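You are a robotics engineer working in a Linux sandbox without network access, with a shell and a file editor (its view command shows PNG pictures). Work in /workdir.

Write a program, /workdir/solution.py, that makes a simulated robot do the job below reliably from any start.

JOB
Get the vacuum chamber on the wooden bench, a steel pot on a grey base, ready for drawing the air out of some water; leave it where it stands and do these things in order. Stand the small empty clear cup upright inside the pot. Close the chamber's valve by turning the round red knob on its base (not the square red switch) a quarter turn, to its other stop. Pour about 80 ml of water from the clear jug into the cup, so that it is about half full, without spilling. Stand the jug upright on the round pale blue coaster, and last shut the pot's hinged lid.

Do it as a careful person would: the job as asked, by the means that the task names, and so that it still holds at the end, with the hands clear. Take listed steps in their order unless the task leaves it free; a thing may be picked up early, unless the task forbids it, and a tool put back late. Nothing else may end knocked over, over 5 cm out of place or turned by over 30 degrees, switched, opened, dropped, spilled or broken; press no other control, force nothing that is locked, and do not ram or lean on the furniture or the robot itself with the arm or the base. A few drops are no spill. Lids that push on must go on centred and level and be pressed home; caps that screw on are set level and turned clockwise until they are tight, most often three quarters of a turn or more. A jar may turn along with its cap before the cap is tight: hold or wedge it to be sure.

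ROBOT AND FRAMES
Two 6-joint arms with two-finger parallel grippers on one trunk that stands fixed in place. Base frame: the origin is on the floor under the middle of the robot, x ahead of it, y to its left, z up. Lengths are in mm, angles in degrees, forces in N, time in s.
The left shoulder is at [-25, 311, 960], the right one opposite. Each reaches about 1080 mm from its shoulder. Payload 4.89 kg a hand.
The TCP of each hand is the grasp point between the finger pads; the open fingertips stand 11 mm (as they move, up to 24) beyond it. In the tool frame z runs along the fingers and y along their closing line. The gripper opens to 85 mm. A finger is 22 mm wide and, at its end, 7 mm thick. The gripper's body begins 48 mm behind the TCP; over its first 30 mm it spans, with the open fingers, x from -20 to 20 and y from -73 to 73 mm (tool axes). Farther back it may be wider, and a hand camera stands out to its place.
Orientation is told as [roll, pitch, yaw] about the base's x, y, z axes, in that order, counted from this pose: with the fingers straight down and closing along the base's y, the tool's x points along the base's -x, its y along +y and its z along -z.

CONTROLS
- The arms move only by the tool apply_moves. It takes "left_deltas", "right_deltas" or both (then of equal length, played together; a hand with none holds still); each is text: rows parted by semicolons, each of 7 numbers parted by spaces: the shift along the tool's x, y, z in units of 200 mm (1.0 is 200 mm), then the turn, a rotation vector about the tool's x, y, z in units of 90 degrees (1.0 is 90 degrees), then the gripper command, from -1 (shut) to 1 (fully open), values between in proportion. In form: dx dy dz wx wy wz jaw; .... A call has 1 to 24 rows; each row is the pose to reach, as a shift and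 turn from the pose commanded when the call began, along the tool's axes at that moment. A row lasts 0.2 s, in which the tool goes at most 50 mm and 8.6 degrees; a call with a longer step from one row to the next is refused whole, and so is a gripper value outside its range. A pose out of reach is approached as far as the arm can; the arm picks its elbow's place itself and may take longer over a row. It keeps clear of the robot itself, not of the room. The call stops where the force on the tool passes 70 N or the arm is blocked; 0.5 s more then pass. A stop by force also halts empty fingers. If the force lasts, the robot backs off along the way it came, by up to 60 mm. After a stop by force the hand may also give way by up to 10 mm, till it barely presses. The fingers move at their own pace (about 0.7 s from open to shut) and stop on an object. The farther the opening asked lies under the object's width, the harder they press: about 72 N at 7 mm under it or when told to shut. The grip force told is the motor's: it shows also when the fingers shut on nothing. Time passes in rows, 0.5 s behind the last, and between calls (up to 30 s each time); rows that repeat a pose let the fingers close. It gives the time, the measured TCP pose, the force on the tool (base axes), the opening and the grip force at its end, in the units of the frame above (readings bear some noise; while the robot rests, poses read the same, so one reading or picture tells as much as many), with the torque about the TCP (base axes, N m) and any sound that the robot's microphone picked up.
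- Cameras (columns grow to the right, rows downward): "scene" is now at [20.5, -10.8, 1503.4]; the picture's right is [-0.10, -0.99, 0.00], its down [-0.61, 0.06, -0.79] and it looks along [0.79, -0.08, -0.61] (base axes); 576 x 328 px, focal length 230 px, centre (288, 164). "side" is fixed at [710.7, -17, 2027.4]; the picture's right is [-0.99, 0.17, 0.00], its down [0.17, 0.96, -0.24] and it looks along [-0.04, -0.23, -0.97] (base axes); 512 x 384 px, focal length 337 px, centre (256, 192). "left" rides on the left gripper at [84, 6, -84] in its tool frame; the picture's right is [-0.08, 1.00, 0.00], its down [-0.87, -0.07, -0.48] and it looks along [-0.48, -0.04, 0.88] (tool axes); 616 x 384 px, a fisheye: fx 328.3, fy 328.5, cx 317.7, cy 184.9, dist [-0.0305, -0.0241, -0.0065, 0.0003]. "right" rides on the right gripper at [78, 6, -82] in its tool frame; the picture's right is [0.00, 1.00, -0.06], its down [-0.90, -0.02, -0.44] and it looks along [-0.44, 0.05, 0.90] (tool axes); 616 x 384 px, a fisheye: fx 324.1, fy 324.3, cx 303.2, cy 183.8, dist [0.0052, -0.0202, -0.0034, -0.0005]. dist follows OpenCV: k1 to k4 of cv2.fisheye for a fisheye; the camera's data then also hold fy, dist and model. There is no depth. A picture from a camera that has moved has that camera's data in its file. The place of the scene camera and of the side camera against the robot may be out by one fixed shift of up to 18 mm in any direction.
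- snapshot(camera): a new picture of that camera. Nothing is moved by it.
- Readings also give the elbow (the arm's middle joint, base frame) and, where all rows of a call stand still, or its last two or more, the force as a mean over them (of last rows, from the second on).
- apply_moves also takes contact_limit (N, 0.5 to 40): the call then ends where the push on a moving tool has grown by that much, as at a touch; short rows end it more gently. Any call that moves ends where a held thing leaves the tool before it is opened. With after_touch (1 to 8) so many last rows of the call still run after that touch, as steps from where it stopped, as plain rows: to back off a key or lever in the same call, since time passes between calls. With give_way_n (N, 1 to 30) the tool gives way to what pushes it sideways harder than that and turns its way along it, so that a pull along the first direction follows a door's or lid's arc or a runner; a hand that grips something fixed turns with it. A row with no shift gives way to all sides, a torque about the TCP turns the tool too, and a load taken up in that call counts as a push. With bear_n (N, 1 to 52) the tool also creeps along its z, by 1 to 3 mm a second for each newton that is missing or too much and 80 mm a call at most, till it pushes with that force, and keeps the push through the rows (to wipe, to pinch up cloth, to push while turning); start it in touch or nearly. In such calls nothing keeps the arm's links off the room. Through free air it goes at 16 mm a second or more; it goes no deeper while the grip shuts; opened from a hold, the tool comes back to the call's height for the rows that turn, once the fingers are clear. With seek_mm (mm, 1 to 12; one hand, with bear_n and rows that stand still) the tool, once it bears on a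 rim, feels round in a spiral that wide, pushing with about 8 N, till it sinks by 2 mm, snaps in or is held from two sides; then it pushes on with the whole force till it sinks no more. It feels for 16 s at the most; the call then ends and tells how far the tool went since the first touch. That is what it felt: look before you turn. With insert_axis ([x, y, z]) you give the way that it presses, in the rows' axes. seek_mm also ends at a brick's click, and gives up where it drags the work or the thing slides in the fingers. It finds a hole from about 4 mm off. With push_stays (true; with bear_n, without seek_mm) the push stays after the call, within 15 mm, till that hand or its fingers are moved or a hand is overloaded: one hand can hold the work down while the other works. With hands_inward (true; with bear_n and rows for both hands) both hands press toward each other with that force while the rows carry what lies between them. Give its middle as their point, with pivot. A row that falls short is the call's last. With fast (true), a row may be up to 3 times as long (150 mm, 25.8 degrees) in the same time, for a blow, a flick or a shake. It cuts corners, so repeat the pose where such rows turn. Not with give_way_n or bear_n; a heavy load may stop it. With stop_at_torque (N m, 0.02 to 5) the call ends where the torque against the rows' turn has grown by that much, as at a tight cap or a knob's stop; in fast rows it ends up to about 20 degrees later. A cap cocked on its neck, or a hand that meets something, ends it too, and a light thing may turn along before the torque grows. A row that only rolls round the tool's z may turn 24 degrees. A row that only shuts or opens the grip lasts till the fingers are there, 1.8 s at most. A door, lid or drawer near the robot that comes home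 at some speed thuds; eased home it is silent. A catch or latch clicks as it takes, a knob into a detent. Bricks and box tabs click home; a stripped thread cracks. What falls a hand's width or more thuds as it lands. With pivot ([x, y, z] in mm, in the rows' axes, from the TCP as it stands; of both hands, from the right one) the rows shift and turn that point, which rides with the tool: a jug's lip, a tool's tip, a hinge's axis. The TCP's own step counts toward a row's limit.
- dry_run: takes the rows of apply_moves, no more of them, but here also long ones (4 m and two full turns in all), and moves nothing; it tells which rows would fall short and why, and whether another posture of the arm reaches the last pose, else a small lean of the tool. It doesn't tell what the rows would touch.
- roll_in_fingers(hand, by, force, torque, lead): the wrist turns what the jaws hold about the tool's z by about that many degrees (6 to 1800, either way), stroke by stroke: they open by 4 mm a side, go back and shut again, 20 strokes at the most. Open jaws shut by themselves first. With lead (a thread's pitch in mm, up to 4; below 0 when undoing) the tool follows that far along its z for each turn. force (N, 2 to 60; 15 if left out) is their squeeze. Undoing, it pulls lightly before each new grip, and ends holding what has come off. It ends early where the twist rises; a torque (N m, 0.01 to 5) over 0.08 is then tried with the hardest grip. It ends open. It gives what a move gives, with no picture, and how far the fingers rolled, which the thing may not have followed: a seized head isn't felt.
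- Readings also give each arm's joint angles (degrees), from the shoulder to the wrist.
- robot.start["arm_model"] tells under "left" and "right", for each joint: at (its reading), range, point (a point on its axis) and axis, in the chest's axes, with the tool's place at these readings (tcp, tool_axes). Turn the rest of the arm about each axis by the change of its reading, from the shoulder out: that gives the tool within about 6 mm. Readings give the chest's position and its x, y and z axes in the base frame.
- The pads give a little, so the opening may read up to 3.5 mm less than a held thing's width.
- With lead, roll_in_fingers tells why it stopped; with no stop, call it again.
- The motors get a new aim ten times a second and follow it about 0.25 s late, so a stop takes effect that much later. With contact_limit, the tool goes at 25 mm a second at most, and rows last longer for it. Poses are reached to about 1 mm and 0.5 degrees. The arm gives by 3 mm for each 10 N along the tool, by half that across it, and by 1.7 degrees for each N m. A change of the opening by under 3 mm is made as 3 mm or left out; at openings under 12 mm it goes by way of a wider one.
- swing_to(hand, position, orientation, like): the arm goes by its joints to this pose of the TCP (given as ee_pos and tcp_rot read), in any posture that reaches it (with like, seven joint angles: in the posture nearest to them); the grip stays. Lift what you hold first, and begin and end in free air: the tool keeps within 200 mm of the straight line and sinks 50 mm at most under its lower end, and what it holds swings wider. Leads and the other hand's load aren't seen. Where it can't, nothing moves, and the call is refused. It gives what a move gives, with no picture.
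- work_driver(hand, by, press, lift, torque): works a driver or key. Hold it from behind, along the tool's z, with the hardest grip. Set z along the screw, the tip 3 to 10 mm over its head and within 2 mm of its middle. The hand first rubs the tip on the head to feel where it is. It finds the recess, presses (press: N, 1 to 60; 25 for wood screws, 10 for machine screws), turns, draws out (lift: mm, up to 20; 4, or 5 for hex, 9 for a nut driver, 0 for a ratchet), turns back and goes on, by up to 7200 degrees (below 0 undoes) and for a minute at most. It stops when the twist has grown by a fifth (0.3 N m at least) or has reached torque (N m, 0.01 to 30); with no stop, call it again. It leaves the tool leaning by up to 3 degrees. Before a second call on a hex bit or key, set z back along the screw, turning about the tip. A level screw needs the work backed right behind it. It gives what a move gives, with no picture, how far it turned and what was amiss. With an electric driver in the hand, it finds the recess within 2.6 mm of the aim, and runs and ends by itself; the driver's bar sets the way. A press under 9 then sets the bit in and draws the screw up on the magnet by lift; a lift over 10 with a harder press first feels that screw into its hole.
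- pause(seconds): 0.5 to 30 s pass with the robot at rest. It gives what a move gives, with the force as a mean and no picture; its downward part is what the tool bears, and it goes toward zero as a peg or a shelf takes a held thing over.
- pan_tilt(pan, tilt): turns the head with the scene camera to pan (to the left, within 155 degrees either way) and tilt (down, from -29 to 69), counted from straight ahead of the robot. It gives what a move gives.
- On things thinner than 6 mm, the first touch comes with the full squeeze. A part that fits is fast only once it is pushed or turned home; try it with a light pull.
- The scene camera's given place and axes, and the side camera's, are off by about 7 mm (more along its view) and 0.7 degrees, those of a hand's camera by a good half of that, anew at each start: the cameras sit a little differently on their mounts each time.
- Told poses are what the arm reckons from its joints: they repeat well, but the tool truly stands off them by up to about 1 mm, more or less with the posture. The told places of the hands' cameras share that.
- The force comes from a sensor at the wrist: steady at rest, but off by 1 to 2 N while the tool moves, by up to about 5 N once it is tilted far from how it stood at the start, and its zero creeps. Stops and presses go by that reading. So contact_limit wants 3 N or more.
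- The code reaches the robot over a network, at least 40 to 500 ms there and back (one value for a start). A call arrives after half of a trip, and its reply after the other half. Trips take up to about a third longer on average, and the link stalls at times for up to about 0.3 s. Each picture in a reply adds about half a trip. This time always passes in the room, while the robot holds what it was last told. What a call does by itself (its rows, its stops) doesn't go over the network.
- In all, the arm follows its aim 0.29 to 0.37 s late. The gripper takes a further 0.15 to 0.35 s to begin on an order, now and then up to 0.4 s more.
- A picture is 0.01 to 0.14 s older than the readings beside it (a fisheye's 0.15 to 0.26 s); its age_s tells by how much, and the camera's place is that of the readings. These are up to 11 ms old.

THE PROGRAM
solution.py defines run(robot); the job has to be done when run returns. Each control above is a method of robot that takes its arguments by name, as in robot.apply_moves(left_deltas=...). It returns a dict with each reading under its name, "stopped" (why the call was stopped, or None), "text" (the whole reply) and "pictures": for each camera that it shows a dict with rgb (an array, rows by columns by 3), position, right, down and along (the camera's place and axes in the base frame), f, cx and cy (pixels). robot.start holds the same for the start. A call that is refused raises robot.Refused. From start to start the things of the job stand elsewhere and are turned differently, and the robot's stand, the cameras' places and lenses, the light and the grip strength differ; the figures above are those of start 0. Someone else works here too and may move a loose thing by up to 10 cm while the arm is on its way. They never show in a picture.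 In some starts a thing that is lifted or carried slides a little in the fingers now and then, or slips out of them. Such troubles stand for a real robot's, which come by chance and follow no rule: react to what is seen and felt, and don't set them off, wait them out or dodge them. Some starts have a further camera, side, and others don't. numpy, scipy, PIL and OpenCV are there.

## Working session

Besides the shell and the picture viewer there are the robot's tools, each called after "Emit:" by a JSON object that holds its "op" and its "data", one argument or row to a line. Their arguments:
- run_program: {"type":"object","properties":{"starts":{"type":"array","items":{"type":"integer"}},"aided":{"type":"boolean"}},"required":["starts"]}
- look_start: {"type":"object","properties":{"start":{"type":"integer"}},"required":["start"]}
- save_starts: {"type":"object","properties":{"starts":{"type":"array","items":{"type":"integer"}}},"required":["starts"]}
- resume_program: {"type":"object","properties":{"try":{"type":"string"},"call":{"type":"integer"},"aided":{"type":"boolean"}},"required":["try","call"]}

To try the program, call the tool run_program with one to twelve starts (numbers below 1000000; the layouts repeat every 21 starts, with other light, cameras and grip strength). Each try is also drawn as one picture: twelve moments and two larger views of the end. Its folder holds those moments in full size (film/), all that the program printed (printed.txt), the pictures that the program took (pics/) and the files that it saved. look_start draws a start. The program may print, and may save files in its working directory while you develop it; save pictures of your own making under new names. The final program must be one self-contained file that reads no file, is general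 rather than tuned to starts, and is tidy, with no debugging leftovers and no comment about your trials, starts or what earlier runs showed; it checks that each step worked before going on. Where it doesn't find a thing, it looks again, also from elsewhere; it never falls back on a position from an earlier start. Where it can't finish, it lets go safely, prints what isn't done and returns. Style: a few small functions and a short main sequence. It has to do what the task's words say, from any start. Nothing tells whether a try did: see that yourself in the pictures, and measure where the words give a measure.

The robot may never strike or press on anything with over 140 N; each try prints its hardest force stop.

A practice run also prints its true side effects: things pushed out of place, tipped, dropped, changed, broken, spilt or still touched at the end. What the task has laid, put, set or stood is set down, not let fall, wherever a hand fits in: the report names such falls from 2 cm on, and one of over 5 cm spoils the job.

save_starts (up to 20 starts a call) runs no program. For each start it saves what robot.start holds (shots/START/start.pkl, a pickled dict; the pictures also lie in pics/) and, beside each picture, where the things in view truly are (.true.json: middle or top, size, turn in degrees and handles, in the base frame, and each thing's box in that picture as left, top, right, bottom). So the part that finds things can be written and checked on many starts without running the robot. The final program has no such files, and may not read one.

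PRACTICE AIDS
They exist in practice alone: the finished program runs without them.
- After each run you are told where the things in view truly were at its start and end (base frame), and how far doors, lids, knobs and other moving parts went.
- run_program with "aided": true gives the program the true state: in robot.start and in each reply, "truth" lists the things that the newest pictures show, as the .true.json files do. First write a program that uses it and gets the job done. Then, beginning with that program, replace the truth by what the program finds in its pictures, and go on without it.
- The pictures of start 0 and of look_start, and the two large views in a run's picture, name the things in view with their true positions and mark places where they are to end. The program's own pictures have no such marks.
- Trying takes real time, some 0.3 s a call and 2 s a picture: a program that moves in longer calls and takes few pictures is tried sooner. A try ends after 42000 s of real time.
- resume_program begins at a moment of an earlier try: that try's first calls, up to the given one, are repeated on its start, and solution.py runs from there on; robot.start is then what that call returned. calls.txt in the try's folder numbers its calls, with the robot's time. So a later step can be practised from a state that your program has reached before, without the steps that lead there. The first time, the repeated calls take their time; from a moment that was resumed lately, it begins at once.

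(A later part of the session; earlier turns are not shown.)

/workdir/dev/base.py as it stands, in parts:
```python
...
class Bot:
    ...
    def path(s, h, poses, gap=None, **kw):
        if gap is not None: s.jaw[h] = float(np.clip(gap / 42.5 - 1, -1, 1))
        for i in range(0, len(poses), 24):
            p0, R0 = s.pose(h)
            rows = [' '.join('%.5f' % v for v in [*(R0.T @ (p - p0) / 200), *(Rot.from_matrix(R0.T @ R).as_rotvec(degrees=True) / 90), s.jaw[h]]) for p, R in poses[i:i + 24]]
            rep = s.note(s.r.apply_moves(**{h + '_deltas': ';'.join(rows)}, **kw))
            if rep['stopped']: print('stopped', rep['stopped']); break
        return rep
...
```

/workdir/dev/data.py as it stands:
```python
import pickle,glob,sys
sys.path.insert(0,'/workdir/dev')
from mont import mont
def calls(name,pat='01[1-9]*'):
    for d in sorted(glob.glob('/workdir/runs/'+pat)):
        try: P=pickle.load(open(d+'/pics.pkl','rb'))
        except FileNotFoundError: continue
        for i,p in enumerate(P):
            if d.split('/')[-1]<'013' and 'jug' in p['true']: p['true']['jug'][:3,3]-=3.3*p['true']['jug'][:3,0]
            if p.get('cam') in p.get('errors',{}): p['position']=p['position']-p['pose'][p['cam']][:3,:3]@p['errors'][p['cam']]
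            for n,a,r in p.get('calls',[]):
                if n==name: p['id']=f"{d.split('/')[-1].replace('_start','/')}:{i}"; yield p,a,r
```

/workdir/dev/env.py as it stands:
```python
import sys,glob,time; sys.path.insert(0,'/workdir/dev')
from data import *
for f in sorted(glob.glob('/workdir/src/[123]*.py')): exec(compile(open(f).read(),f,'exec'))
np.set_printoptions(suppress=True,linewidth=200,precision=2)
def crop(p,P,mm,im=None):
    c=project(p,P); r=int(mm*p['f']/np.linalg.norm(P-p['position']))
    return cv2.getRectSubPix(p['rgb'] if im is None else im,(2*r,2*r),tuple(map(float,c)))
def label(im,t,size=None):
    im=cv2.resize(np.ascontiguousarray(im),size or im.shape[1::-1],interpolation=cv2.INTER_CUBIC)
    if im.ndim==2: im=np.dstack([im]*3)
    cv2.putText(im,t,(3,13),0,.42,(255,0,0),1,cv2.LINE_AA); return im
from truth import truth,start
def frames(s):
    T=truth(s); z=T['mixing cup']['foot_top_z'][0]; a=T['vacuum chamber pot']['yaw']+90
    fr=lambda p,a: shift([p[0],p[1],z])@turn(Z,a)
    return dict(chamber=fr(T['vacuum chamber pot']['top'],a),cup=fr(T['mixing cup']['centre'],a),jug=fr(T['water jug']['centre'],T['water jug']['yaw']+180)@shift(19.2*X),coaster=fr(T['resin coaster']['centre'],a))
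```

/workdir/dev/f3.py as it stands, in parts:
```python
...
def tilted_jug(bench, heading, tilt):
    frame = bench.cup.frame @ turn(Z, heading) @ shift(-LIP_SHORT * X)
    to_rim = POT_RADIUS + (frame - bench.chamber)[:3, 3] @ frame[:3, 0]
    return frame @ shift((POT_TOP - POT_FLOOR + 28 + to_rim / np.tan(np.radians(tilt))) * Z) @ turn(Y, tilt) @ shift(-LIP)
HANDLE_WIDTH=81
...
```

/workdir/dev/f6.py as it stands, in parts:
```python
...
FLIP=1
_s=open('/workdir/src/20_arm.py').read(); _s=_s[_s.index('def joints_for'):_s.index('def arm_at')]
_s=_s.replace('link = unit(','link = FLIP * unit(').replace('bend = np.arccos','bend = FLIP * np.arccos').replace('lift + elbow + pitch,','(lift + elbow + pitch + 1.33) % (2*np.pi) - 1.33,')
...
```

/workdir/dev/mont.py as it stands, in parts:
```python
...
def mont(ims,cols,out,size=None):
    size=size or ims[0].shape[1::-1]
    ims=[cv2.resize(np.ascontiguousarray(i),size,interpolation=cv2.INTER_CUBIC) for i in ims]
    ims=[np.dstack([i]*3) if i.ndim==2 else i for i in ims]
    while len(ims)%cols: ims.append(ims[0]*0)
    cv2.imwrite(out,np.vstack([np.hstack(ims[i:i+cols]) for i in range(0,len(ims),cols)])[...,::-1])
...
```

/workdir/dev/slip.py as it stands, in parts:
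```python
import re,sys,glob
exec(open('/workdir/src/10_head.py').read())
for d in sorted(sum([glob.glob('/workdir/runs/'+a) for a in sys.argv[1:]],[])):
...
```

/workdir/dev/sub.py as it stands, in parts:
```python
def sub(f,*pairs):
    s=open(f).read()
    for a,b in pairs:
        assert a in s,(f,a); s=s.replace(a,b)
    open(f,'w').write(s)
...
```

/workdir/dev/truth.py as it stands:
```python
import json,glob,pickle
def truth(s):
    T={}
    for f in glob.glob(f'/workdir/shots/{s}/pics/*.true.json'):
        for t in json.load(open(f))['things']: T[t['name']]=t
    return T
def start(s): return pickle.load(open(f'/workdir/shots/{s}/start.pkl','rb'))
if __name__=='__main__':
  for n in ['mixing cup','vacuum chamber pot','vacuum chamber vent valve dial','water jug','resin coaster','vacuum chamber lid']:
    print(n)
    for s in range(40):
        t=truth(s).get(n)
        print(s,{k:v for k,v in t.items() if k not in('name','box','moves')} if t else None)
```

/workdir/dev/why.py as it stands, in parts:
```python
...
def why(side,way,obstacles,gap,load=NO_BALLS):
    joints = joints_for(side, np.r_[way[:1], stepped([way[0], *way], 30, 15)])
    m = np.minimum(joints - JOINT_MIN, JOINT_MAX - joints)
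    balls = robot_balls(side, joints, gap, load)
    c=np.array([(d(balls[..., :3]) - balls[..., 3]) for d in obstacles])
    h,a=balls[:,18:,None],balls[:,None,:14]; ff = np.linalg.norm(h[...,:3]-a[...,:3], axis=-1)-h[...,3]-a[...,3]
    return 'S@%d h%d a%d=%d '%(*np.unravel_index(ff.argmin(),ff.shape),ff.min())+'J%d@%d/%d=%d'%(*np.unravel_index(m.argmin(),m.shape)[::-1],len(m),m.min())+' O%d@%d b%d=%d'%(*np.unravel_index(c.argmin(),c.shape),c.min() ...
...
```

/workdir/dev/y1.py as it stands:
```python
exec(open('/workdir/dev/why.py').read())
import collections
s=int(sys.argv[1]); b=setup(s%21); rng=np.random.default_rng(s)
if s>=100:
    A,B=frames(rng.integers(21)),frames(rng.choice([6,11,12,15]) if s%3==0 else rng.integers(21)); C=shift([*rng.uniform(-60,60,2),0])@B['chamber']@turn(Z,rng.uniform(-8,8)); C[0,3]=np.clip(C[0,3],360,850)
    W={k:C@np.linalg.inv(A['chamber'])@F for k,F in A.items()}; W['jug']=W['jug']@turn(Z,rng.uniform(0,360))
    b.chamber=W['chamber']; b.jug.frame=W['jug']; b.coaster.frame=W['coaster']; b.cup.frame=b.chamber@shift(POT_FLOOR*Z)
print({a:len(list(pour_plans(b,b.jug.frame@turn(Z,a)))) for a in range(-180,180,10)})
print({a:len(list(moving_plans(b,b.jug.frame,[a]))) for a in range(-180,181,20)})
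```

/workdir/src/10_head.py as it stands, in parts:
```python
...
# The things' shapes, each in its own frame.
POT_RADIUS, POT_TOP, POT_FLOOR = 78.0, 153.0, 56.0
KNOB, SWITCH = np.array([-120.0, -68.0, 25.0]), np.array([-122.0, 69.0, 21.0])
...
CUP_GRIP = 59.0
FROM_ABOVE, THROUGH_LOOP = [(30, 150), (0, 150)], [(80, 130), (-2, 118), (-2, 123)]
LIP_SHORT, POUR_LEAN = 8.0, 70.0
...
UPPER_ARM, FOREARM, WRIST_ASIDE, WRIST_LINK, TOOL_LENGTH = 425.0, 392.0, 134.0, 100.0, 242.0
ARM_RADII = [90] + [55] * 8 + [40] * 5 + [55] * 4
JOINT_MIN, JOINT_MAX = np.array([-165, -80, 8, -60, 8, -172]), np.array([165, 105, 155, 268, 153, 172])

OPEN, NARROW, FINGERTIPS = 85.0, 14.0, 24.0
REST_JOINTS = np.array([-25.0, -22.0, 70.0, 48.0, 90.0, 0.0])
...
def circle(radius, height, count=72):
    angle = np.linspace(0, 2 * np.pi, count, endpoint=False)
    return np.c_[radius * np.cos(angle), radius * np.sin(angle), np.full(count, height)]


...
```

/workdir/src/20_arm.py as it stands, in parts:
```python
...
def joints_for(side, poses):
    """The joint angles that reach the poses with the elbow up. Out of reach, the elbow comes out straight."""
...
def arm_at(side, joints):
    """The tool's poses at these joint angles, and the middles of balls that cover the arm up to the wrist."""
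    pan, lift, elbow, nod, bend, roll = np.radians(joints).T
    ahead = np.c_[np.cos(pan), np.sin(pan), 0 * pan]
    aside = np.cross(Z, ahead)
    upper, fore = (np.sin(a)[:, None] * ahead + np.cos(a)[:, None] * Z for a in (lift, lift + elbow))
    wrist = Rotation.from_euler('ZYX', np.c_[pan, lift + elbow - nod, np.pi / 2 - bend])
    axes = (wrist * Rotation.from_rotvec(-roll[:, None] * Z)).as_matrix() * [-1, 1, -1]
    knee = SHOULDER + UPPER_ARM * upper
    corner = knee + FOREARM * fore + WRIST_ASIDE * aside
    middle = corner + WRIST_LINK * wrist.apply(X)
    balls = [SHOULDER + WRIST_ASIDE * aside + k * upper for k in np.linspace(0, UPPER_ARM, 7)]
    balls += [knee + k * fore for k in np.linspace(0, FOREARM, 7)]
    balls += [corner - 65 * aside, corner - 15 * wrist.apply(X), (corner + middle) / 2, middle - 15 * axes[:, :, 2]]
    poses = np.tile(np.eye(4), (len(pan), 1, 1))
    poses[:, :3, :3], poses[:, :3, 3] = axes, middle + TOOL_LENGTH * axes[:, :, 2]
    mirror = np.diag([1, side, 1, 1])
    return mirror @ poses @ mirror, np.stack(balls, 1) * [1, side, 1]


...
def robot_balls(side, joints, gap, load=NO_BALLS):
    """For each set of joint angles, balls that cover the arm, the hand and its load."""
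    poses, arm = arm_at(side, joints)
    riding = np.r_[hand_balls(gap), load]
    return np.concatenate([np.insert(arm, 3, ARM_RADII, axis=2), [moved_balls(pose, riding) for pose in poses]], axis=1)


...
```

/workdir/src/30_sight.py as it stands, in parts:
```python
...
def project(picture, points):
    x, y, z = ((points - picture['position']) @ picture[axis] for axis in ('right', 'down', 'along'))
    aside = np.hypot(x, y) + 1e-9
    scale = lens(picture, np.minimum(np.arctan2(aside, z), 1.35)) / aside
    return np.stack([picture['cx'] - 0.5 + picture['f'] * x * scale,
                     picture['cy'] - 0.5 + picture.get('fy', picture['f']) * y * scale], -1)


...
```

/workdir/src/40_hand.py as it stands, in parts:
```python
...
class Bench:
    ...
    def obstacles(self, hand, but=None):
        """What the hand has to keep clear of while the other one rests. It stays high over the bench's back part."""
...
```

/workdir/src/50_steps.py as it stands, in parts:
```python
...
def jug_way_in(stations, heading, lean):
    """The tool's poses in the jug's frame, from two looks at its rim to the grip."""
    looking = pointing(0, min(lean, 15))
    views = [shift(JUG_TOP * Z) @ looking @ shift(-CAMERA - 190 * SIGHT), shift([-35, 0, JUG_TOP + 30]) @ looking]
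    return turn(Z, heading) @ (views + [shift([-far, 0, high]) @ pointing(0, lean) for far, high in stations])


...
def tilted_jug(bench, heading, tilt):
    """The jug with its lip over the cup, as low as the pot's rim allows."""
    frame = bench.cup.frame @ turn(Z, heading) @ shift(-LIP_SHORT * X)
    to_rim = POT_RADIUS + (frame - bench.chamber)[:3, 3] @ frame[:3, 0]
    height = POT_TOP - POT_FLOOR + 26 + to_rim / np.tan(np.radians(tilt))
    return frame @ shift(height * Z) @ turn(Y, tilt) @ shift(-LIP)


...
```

Emit:
{"op": "resume_program", "data": {
  "try": "023_start47",
  "call": 86
}}

```text
start 47: the program ran to its end; ended at 229 s after 7 calls; force stops 0; side effects: bench jug is still touched; picture: runs/024_start47/film.png
truly, at the start (base frame, mm): mixing cup middle [441.0, -304.0, 845.0], turned -2.0 degrees; vacuum chamber pot top [513.0, -72.0, 865.0], turned -95.0 degrees; vacuum chamber vent valve dial middle [387.0, -129.0, 834.0], turned to 90.0 degrees (shut 0.0, open 90.0); water jug middle [502.0, 135.0, 893.0], turned 123.0 degrees; resin coaster middle [440.0, 316.0, 813.0], turned 99.0 degrees; vacuum chamber lid middle [611.0, -81.0, 1058.0], turned to 95.0 degrees (shut 0.0, open 95.0)
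truly, at the end (base frame, mm): mixing cup middle [526.0, -63.0, 901.0], turned -2.0 degrees; vacuum chamber pot top [527.0, -64.0, 865.0], turned -96.0 degrees; vacuum chamber vent valve dial middle [400.0, -118.0, 834.0], turned to 0.0 degrees (shut 0.0, open 90.0); water jug middle [501.0, 135.0, 893.0], turned 121.0 degrees; resin coaster middle [440.0, 316.0, 813.0], turned 99.0 degrees; vacuum chamber lid middle [625.0, -75.0, 1058.0], turned to 95.0 degrees (shut 0.0, open 95.0); vacuum chamber pump switch middle [414.0, 19.0, 830.0], turned to -0.0 degrees (shut 0.0, open 44.0); vacuum chamber middle [519.0, -63.0, 887.0], turned -96.0 degrees; keyboard switch middle [687.0, 68.0, 822.0], turned -94.0 degrees; keyboard switch middle [681.0, 33.0, 822.0], turned -103.0 degrees; switch tray middle [683.0, 33.0, 819.0], turned -95.0 degrees; keyboard switch middle [675.0, -39.0, 822.0], turned -102.0 degrees; switch opener lever middle [688.0, 340.0, 1025.0], turned to 60.0 degrees (shut 60.0, open 0.0); hot-swap board test button middle [792.0, 41.0, 831.0], slid to -0.0 (shut 0.0, open 2.0); switch opener middle [696.0, 341.0, 876.0], turned -79.0 degrees; hot-swap board middle [840.0, 84.0, 819.0], turned -116.0 degrees
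truly, parts that move: vacuum chamber vent valve dial turns from 0 (shut) to 90 (open) degrees: 90 at the start, -0 to 90 on the way, 0 at the end; vacuum chamber lid turns from 0 (shut) to 95 (open) degrees: 95 at the start, 95 to 95 on the way, 95 at the end; vacuum chamber pump switch turns from 0 (shut) to 44 (open) degrees: -0 at the start, -0 to -0 on the way, -0 at the end; switch opener lever turns from 60 (shut) to 0 (open) degrees: 60 at the start, 60 to 60 on the way, 60 at the end; test keyboard control key slides from 0 (shut) to 4 (open) mm: -0 at the start, -0 to -0 on the way, -0 at the end; test keyboard system key slides from 0 (shut) to 4 (open) mm: -0 at the start, -0 to -0 on the way, -0 at the end; test keyboard shift key slides from 0 (shut) to 4 (open) mm: -0 at the start, -0 to -0 on the way, -0 at the end; test keyboard alt key slides from 0 (shut) to 4 (open) mm: -0 at the start, -0 to -0 on the way, -0 at the end
{'right_ee_pos': [508.3, 118.0, 934.2], 'right_tcp_rot': [0.6, -70.0, 33.3], 'right_force': [0.5, 0.6, -6.6], 'right_wrist_torque': [-0.21, -0.26, -0.02], 'right_finger_gap': 85.2, 'right_grasp_force': 0.5, 'right_joint angles': [41.7, 40.6, 0.0, 116.0, 226.4, 97.3, 2.9], 'right_elbow': [261.9, -231.0, 1283.0], "right joints allow a turn about the tool's z of": [170.0, -170.0]}
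[[ 41.7  40.6 115.9 226.3  97.3   2.9]]
```

```bash
cd /workdir/dev && python3 - <<'EOF'
from env import *
pics,T=pickle.load(open('/workdir/runs/024_start47/pics.pkl','rb'))
B=robot_balls(1,joints_for(1,T[None]),85)[0]; ims=[]
for p in pics:
    k=3 if p.get('model') else 4
    im=cv2.resize(p['rgb'],None,fx=k,fy=k,interpolation=cv2.INTER_CUBIC)
    for b in B[10:18]: cv2.circle(im,tuple(np.rint((project(p,b[:3])+.5)*k).astype(int)),int(k*b[3]*p['f']/np.linalg.norm(b[:3]-p['position'])),(255,0,0),1)
    c=project(p,B[13,:3])*k; r=int(230*k*p['f']/np.linalg.norm(B[13,:3]-p['position']))
    ims.append(label(cv2.getRectSubPix(im,(2*r,2*r),tuple(map(float,c))),'',(600,600)))
mont(ims,2,'/workdir/pics/w.png')
EOF
```

```text
(no output)
```

View /workdir/pics/w.png

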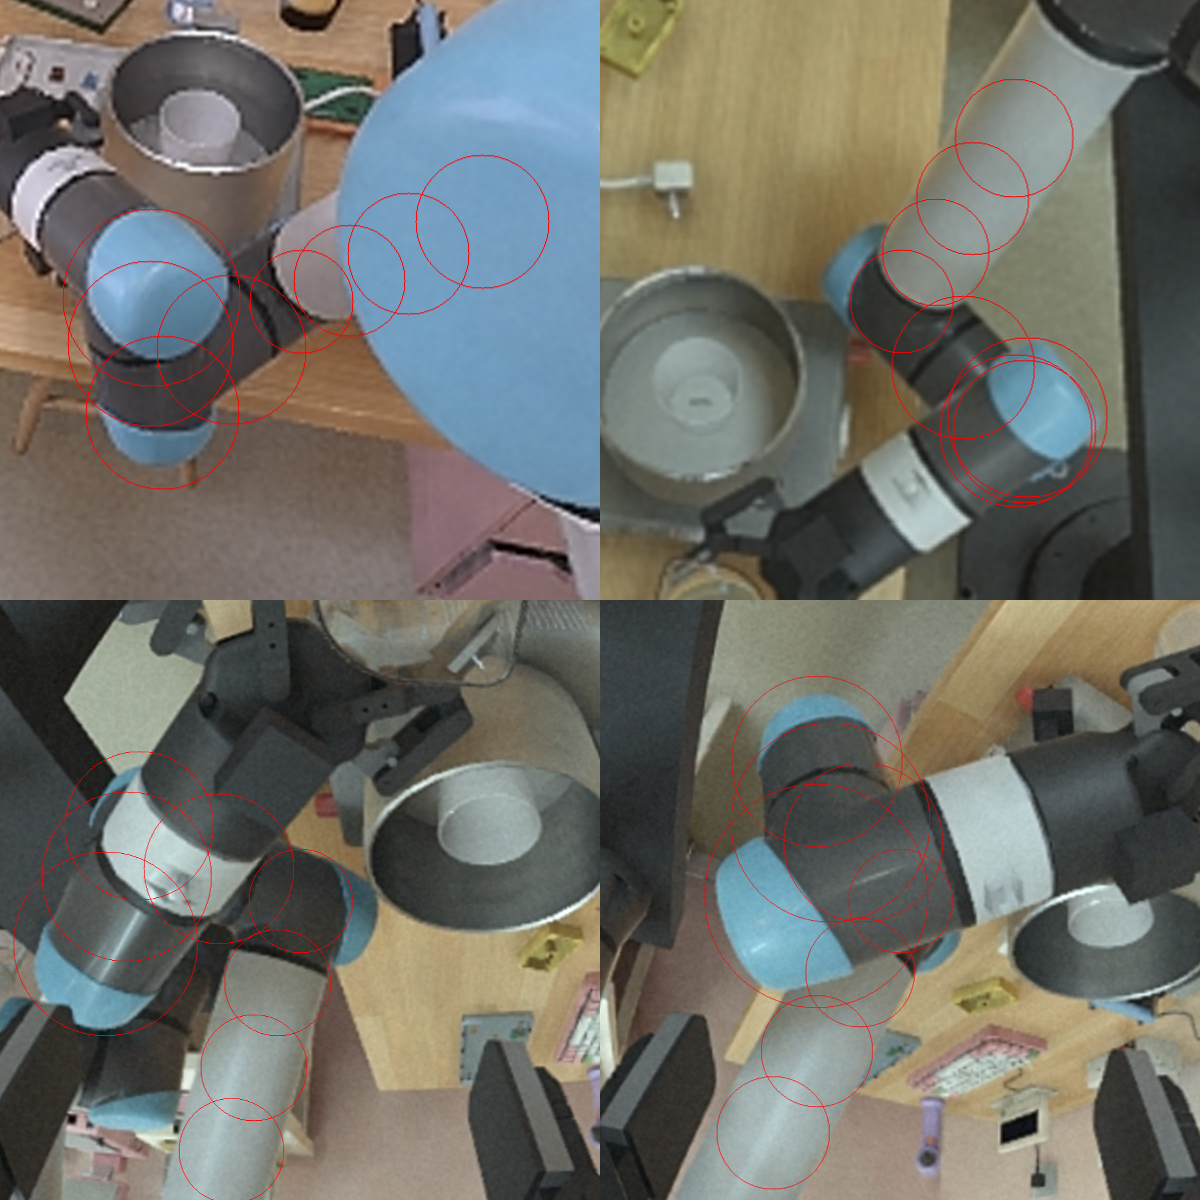

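```bash
cd /workdir && grep -h -o -E "'stopped in row [0-9]+ \([a-z]+ hand\)': '[^;']*" runs/0[12]*/log.txt | sed -E 's/.*hand\).: .//' | sort | uniq -c; dev/lg.sh 023_start54 1 400 200 400 | grep -E "shut_lid" | grep -v travel | tail -14; python3 - <<'EOF'
import sys; sys.path.insert(0,'dev')
from sub import *
sub('src/10_head.py',("[40] * 5 + [55] * 4","[40] * 5 + [47, 42] + [55] * 4"),("78.0, 153.0, 56.0","78.0, 151.0, 56.0"),("85.0, 14.0, 24.0","85.0, 14.0, 23.5"),("(-2, 118), (-2, 123)","(-2, 117.5), (-2, 122.5)"))
sub('src/20_arm.py',("    balls += [corner - 65","    balls += [knee + (FOREARM + 30) * fore, knee + FOREARM * fore - 20 * aside]\n    balls += [corner - 65"))
sub('src/50_steps.py',("POT_TOP - POT_FLOOR + 26","POT_TOP - POT_FLOOR + 28"))
EOF
cat >> dev/y1.py <<'EOF'
for h in b.hands:
  for heading in (0,20,-20,180,150,-150):
    for lean in (0,15,-15):
        w=jug_way_in(FROM_ABOVE,heading,lean); print(h.name[0],heading,lean,why(h.side,b.jug.frame@w,b.obstacles(h,b.jug),85)) if h.side<0 or lean==0 else 0
EOF
timeout 300 python3 dev/y1.py 143
```

```text
      1 the arm was blocked
      1 the arm was blocked (forearm on something outside)
    428 the force on the tool changed by as much as was asked
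      1 the force on the tool passed its limit at 70 N (the readings are from after the stop)
      7 the held thing left the tool
     65 the torque grew by the amount asked
151 t=417.7 shut_lid l {cl6} [909,241,1129] [-0,-34,42] F[1,0,0] gap 13.9/0.1 
152 t=422.4 shut_lid l [778,120,1077] [0,-35,43] F[2,1,0] gap 13.9/0.1 lid=37.1
153 t=427.0 shut_lid l [766,110,1041] [0,-35,42] F[1,0,0] gap 13.9/0.0 lid=10.5
154 t=430.0 shut_lid l {cl8} [760,104,1016] [0,-35,42] F[1,-0,1] gap 13.9/0.1 lid=2.9
155 t=432.2 shut_lid l {cl8} [757,101,1007] [0,-35,43] F[-0,-1,1] gap 13.9/0.9 {STOP8 'touch} lid=-0.0
156 t=434.4 shut_lid l {cl20} [757,100,1007] [0,-35,42] F[-1,-1,1] gap 13.9/0.3 {STOP7 'touch} 
157 t=436.6 shut_lid l {cl40} [756,100,1005] [-0,-35,43] F[0,2,25] gap 14.4/1.5 
161 t=449.5 shut_lid l {cl6} [909,242,1129] [0,-34,42] F[1,0,0] gap 13.9/0.0 
162 t=454.2 shut_lid l [778,119,1078] [-0,-35,43] F[1,0,0] gap 13.9/0.0 
163 t=458.8 shut_lid l [767,111,1041] [0,-34,42] F[1,0,0] gap 13.9/0.0 
164 t=461.8 shut_lid l {cl8} [760,104,1015] [0,-34,42] F[1,0,0] gap 13.9/0.0 
165 t=463.9 shut_lid l {cl8} [758,101,1007] [0,-35,43] F[0,-1,0] gap 13.9/0.2 {STOP7 'touch} 
166 t=466.1 shut_lid l {cl20} [757,100,1006] [-0,-35,43] F[-1,-3,2] gap 13.9/0.2 {STOP7 'touch} 
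{-180: 0, -170: 7, -160: 14, -150: 13, -140: 3, -130: 0, -120: 0, -110: 0, -100: 0, -90: 0, -80: 0, -70: 0, -60: 0, -50: 0, -40: 0, -30: 0, -20: 0, -10: 0, 0: 0, 10: 0, 20: 0, 30: 0, 40: 0, 50: 0, 60: 0, 70: 0, 80: 0, 90: 0, 100: 0, 110: 0, 120: 0, 130: 0, 140: 0, 150: 0, 160: 0, 170: 0}
{-180: 0, -160: 0, -140: 0, -120: 0, -100: 0, -80: 0, -60: 0, -40: 0, -20: 0, 0: 0, 20: 0, 40: 0, 60: 0, 80: 0, 100: 0, 120: 0, 140: 0, 160: 0, 180: 0}
l 0 0 S@3 h0 a13=48 J5@3/7=10 O6@5 b33=-50 jump 4
l 0 15 S@1 h0 a13=48 J5@3/6=7 O6@4 b33=-74 jump 4
l 0 -15 S@5 h0 a13=48 J5@4/7=13 O6@5 b33=-24 jump 5
l 20 0 S@0 h0 a13=48 J5@3/7=-7 O6@5 b33=-52 jump 4
l 20 15 S@1 h0 a13=48 J5@3/6=-7 O6@4 b33=-76 jump 4
l 20 -15 S@2 h0 a13=48 J5@4/7=-7 O6@5 b33=-26 jump 5
l -20 0 S@0 h0 a13=48 J2@6/7=25 O6@4 b33=-35 jump 4
l -20 15 S@0 h0 a13=48 J5@3/6=23 O6@3 b33=-56 jump 4
l -20 -15 S@2 h0 a13=48 J2@6/7=15 O6@5 b33=-11 jump 5
l 180 0 S@1 h0 a13=48 J2@5/7=22 O6@6 b35=11 jump 4
l 180 15 S@1 h0 a13=48 J2@4/6=11 O6@5 b35=43 jump 6
l 180 -15 S@1 h0 a13=48 J2@5/7=31 O6@6 b35=-17 jump 5
l 150 0 S@0 h0 a13=48 J2@5/7=22 O6@6 b35=22 jump 4
l 150 15 S@4 h0 a13=48 J2@4/6=14 O6@5 b26=39 jump 6
l 150 -15 S@2 h0 a13=48 J2@5/7=30 O6@6 b35=0 jump 4
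l -150 0 S@3 h0 a13=48 J2@5/7=22 O6@6 b35=13 jump 4
l -150 15 S@3 h0 a13=48 J2@4/6=13 O6@5 b35=44 jump 6
l -150 -15 S@0 h0 a13=48 J2@5/7=31 O6@6 b35=-13 jump 4
r 0 0 S@0 h0 a13=48 J2@0/7=-8 O6@4 b33=-29 jump 1
r 20 0 S@2 h0 a13=48 J2@0/7=-8 O6@5 b33=-26 jump 1
r -20 0 S@1 h0 a13=48 J2@0/7=-8 O6@4 b33=-19 jump 1
r 180 0 S@1 h0 a13=48 J2@0/7=-8 O6@6 b35=25 jump 1
r 150 0 S@3 h0 a13=48 J2@0/7=-8 O6@6 b35=35 jump 1
r -150 0 S@5 h0 a13=48 J2@0/7=-8 O6@6 b35=27 jump 1
```

```bash
cd /workdir && wc -l src/*.py && cat src/10_head.py src/20_arm.py
```

```text
  123 src/10_head.py
  118 src/20_arm.py
  189 src/30_sight.py
  241 src/40_hand.py
  372 src/50_steps.py
 1043 total
"""Gets the vacuum chamber ready: cup into the pot, valve shut, water poured, jug on its coaster, lid shut.

Lengths are in mm and angles in degrees. A pose is a 4 x 4 matrix in the base frame. The frame of a thing
lies on the bench under its axis; its x points to the hinge (chamber) or to the spout (jug).
"""
from dataclasses import dataclass
from functools import partial
from itertools import product
from typing import Callable

import cv2
import numpy as np
from scipy.ndimage import maximum_filter
from scipy.optimize import least_squares
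from scipy.spatial.distance import cdist
from scipy.spatial.transform import Rotation

# The things' shapes, each in its own frame.
POT_RADIUS, POT_TOP, POT_FLOOR = 78.0, 151.0, 56.0
KNOB, SWITCH = np.array([-120.0, -68.0, 25.0]), np.array([-122.0, 69.0, 21.0])
HINGE = np.array([90.0, 0.0, 157.0])
LID_EDGE, LID_HANDLE = np.array([-166.0, 0.0, 7.0]), np.array([-145.0, 0.0, 34.0])  # from the hinge, when shut
CUP_TOP, JUG_TOP, COASTER_TOP, JUG_WIDTH = 70.0, 168.0, 8.0, 82.5
LIP = np.array([50.0, 0.0, JUG_TOP])
JUG_BALLS = [(0, 0, 56, 49), (0, 0, 92, 44), (6, 0, 136, 40), (-59, 0, 118, 30), (-56, 0, 72, 22)]

# How they are handled. The full jug would twist in a pinch on its handle, so the fingers go round its body: from
# above to move it, and with one finger through the handle's loop to pour. They only just fit, so they slide on from
# the side. A way in is a list of the TCP's distances from the jug's axis and its heights.
CUP_GRIP = 59.0
FROM_ABOVE, THROUGH_LOOP = [(30, 150), (0, 150)], [(80, 130), (-2, 117.5), (-2, 122.5)]
LIP_SHORT, POUR_LEAN = 8.0, 70.0
BESIDE = np.array([20.0, 220.0, 0.0])  # where the jug begins to tilt, in the chamber's frame
JUG_STANDS = list(product((20, -80), (210, 310, 410), [0]))  # where it may be moved to get it to hand
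USUAL_BENCH = 800.0  # only aims the first close look, which measures the height
FAR, NEAR = 250, 130  # how far round its aim a first look and a closer one search
SEARCH_PLACES = [(-30, 320), (-30, 200), (-30, 520), (120, 320), (-30, -320), (-30, 720), (-30, -560)]

# The right arm; the left one is its mirror image.
SHOULDER = np.array([60.0, -420.0, 960.0])
UPPER_ARM, FOREARM, WRIST_ASIDE, WRIST_LINK, TOOL_LENGTH = 425.0, 392.0, 134.0, 100.0, 242.0
ARM_RADII = [90] + [55] * 8 + [40] * 5 + [47, 42] + [55] * 4
JOINT_MIN, JOINT_MAX = np.array([-165, -80, 8, -60, 8, -172]), np.array([165, 105, 155, 268, 153, 172])

OPEN, NARROW, FINGERTIPS = 85.0, 14.0, 23.5
REST_JOINTS = np.array([-25.0, -22.0, 70.0, 48.0, 90.0, 0.0])
CAMERA, SIGHT = np.array([81.0, 6.0, -83.0]), np.array([-0.375, 0.0, 0.927])  # in the tool frame
PEEK = np.array([-18.0, 160.0, 191.0])  # from the camera past the held jug
HEAD_BALL = np.array([-10.0, 0.0, 1500.0, 110.0])

WANTED_ML, CLOSE_ML, ML_PER_DEGREE = 80.0, 5.0, 19.0
CARRY_TILT, DRY_TILT, LAST_TILT = 50.0, 61.0, 76.0

X, Y, Z = np.eye(3)
COMPASS = range(-180, 180, 15)
NO_BALLS = np.zeros((0, 4))
CHANCE = np.random.default_rng(0)


class Failed(Exception):
    """A step can't be finished."""


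# ---------------------------------------------------------------- geometry

def unit(v):
    return v / np.linalg.norm(v, axis=-1, keepdims=True)


def shift(v):
    pose = np.eye(4)
    pose[:3, 3] = v
    return pose


def turn(axis, angle):
    pose = np.eye(4)
    pose[:3, :3] = cv2.Rodrigues(axis * np.radians(angle))[0]
    return pose


def spot(frame, points):
    """Points of a frame, in the base frame."""
    return np.asarray(points) @ frame[:3, :3].T + frame[:3, 3]


def bearing(v):
    return np.degrees(np.arctan2(v[1], v[0]))


def wrapped(angle):
    return (angle + 180) % 360 - 180


def pointing(heading, lean):
    """The tool with its fingers leaning from straight down toward the heading, its camera behind them."""
    return turn(Z, heading) @ turn(Y, 180 - lean)


def between(a, b):
    return np.linalg.norm(a[..., :3, 3] - b[..., :3, 3], axis=-1)


def circle(radius, height, count=72):
    angle = np.linspace(0, 2 * np.pi, count, endpoint=False)
    return np.c_[radius * np.cos(angle), radius * np.sin(angle), np.full(count, height)]


def stepped(poses, stride, swivel):
    """The way through the poses, in even steps of at most stride (mm) and swivel (degrees)."""
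    poses = np.array(poses)
    shifts = np.diff(poses[:, :3, 3], axis=0)
    turns = Rotation.from_matrix(poses[1:, :3, :3] @ poses[:-1, :3, :3].transpose(0, 2, 1)).as_rotvec()
    cost = np.maximum(np.linalg.norm(shifts, axis=1) / stride, np.linalg.norm(turns, axis=1) / np.radians(swivel))
    total = np.r_[0, np.cumsum(cost + 1e-6)]
    at = np.interp(np.linspace(0, total[-1], int(np.ceil(total[-1])) + 1)[1:], total, np.arange(len(poses)))
    leg = np.minimum(at.astype(int), len(shifts) - 1)
    part, steps = (at - leg)[:, None], poses[leg]
    steps[:, :3, 3] += shifts[leg] * part
    steps[:, :3, :3] = Rotation.from_rotvec(turns[leg] * part).as_matrix() @ steps[:, :3, :3]
    return steps


# ---------------------------------------------------------------- reach and clearance

def joints_for(side, poses):
    """The joint angles that reach the poses with the elbow up. Out of reach, the elbow comes out straight."""
    tool_x, tool_z, tcp = (poses[:, :3, k] * [1, side, 1] for k in (0, 2, 3))
    wrist = tcp - TOOL_LENGTH * tool_z - SHOULDER
    far = np.maximum(np.hypot(wrist[:, 0], wrist[:, 1]), WRIST_ASIDE)
    pan = np.arctan2(wrist[:, 1], wrist[:, 0]) - np.arcsin(WRIST_ASIDE / far)
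    ahead = np.c_[np.cos(pan), np.sin(pan), 0 * pan]
    aside = np.cross(Z, ahead)
    link = unit(np.cross(tool_z, aside))
    out, up = ((wrist - WRIST_LINK * link) * ahead).sum(1), (wrist - WRIST_LINK * link)[:, 2]
    elbow = np.arccos(np.clip((out ** 2 + up ** 2 - UPPER_ARM ** 2 - FOREARM ** 2) / (2 * UPPER_ARM * FOREARM), -1, 1))
    lift = np.arctan2(out, up) - np.arctan2(FOREARM * np.sin(elbow), UPPER_ARM + FOREARM * np.cos(elbow))
    pitch = np.arctan2(link[:, 2], (link * ahead).sum(1))
    bend = np.arccos((tool_z * aside).sum(1))
    roll = np.arctan2((np.cross(tool_x, link) * tool_z).sum(1), -(tool_x * link).sum(1))
    return np.degrees(np.c_[pan, lift, elbow, lift + elbow + pitch, bend, roll])


def arm_at(side, joints):
    """The tool's poses at these joint angles, and the middles of balls that cover the arm up to the wrist."""
    pan, lift, elbow, nod, bend, roll = np.radians(joints).T
    ahead = np.c_[np.cos(pan), np.sin(pan), 0 * pan]
    aside = np.cross(Z, ahead)
    upper, fore = (np.sin(a)[:, None] * ahead + np.cos(a)[:, None] * Z for a in (lift, lift + elbow))
    wrist = Rotation.from_euler('ZYX', np.c_[pan, lift + elbow - nod, np.pi / 2 - bend])
    axes = (wrist * Rotation.from_rotvec(-roll[:, None] * Z)).as_matrix() * [-1, 1, -1]
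    knee = SHOULDER + UPPER_ARM * upper
    corner = knee + FOREARM * fore + WRIST_ASIDE * aside
    middle = corner + WRIST_LINK * wrist.apply(X)
    balls = [SHOULDER + WRIST_ASIDE * aside + k * upper for k in np.linspace(0, UPPER_ARM, 7)]
    balls += [knee + k * fore for k in np.linspace(0, FOREARM, 7)]
    balls += [knee + (FOREARM + 30) * fore, knee + FOREARM * fore - 20 * aside]
    balls += [corner - 65 * aside, corner - 15 * wrist.apply(X), (corner + middle) / 2, middle - 15 * axes[:, :, 2]]
    poses = np.tile(np.eye(4), (len(pan), 1, 1))
    poses[:, :3, :3], poses[:, :3, 3] = axes, middle + TOOL_LENGTH * axes[:, :, 2]
    mirror = np.diag([1, side, 1, 1])
    return mirror @ poses @ mirror, np.stack(balls, 1) * [1, side, 1]


def hand_balls(gap):
    """Balls (x, y, z, radius) in the tool frame that cover the gripper and its camera."""
    links = [(gap / 2 + 4, 6, 8), (gap / 2 + 4, -12, 11), (gap / 2 + 18, -36, 15), (gap / 4 + 32, -66, 21)]
    fingers = [(0, way * y, z, radius) for way in (-1, 1) for y, z, radius in links]
    body = [(0, 0, -64, 22)] + [(0, 0, z, 40) for z in (-110, -145, -180, -215)]
    return np.array(fingers + body + [(90, 6, -97, 24), (60, 3, -112, 12), (-48, 0, -120, 28)], float)


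def moved_balls(frame, balls):
    return np.c_[spot(frame, balls[:, :3]), balls[:, 3]]


def robot_balls(side, joints, gap, load=NO_BALLS):
    """For each set of joint angles, balls that cover the arm, the hand and its load."""
    poses, arm = arm_at(side, joints)
    riding = np.r_[hand_balls(gap), load]
    return np.concatenate([np.insert(arm, 3, ARM_RADII, axis=2), [moved_balls(pose, riding) for pose in poses]], axis=1)


def block(frame, top, length=0.0, width=0.0, radius=0.0, hollow=False):
    """An upright block with rounded corners, as a function that gives points' distances from it."""
    def distance(points):
        local = (points - frame[:3, 3]) @ frame[:3, :3]
        over = np.abs(local[..., :2]) - [length / 2, width / 2]
        flat = np.linalg.norm(np.maximum(over, 0), axis=-1) + np.minimum(over.max(-1), 0) - radius
        flat, high = np.abs(flat) - 2 if hollow else flat, local[..., 2] - top
        return np.hypot(np.maximum(flat, 0), np.maximum(high, 0)) + np.minimum(np.maximum(flat, high), 0)
    return distance


def cluster(balls):
    """A set of balls, as a function that gives points' distances from it."""
    balls = balls.reshape(-1, 4)
    return lambda points: (cdist(points.reshape(-1, 3), balls[:, :3]) - balls[:, 3]).min(1).reshape(points.shape[:-1])


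def strain(side, way, obstacles, gap, load=NO_BALLS, slack=0):
    """Grows as the way nears the joints' limits and the obstacles; infinite where it passes them."""
    joints = joints_for(side, np.r_[way[:1], stepped([way[0], *way], 30, 15)])
    margins = np.minimum(joints - JOINT_MIN, JOINT_MAX - joints).min(0)
    if margins.min() < -slack or np.abs(np.diff(joints, axis=0)).max() > 90:
        return np.inf
    balls = robot_balls(side, joints, gap, load)
    hand, arm = balls[:, len(ARM_RADII):, None], balls[:, None, :14]
    from_arm = np.linalg.norm(hand[..., :3] - arm[..., :3], axis=-1) - hand[..., 3] - arm[..., 3]
    from_obstacles = [(distance(balls[..., :3]) - balls[..., 3]).min() for distance in obstacles]
    margins = np.r_[margins, from_arm.min(), from_obstacles]
    return np.exp(-margins / 10).sum() if margins.min() > -slack else np.inf


def ranked(cost, *choices):
    """The combinations of the choices that can be done, the cheapest first. Near ties fall anew at each try."""
    costs = {option: cost(*option) + CHANCE.uniform(0, 0.1) for option in product(*choices)}
    return sorted((option for option in costs if costs[option] < np.inf), key=costs.get)


def first(options, what):
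    for option in options:
        return option
    raise Failed(f'no way to {what}')


def routes(side, start, goal, obstacles, gap, slack=0):
    """Ways from pose to pose by the joints, with the arm drawn up or aside at either end. The easiest come first."""
    ends = joints_for(side, np.array([start, goal]))
    drawn_up = (REST_JOINTS - ends)[:, 1:3] @ [[0, 1, 0, 1, 0, 0], [0, 0, 1, 1, 0, 0]]

    def way(*detours):
        stops = [end + share * up - [aside, 0, 0, 0, 0, 0] for end, up, (share, aside) in zip(ends, drawn_up, detours)]
        stops = [ends[0], *stops, ends[1]]
        return arm_at(side, np.concatenate([np.linspace(a, b, 12) for a, b in zip(stops, stops[1:])]))[0]

    def cost(*detours):
        return strain(side, way(*detours), obstacles, gap, slack=slack) + np.sum(detours, axis=0) @ [0.01, 0.0005]

    detours = [(0, 0), (0.2, 0), (0.45, 0), (0.7, 0), (1, 0), (0, 20), (0.3, 20)]
    return (way(*option) for option in ranked(cost, detours, detours))
```

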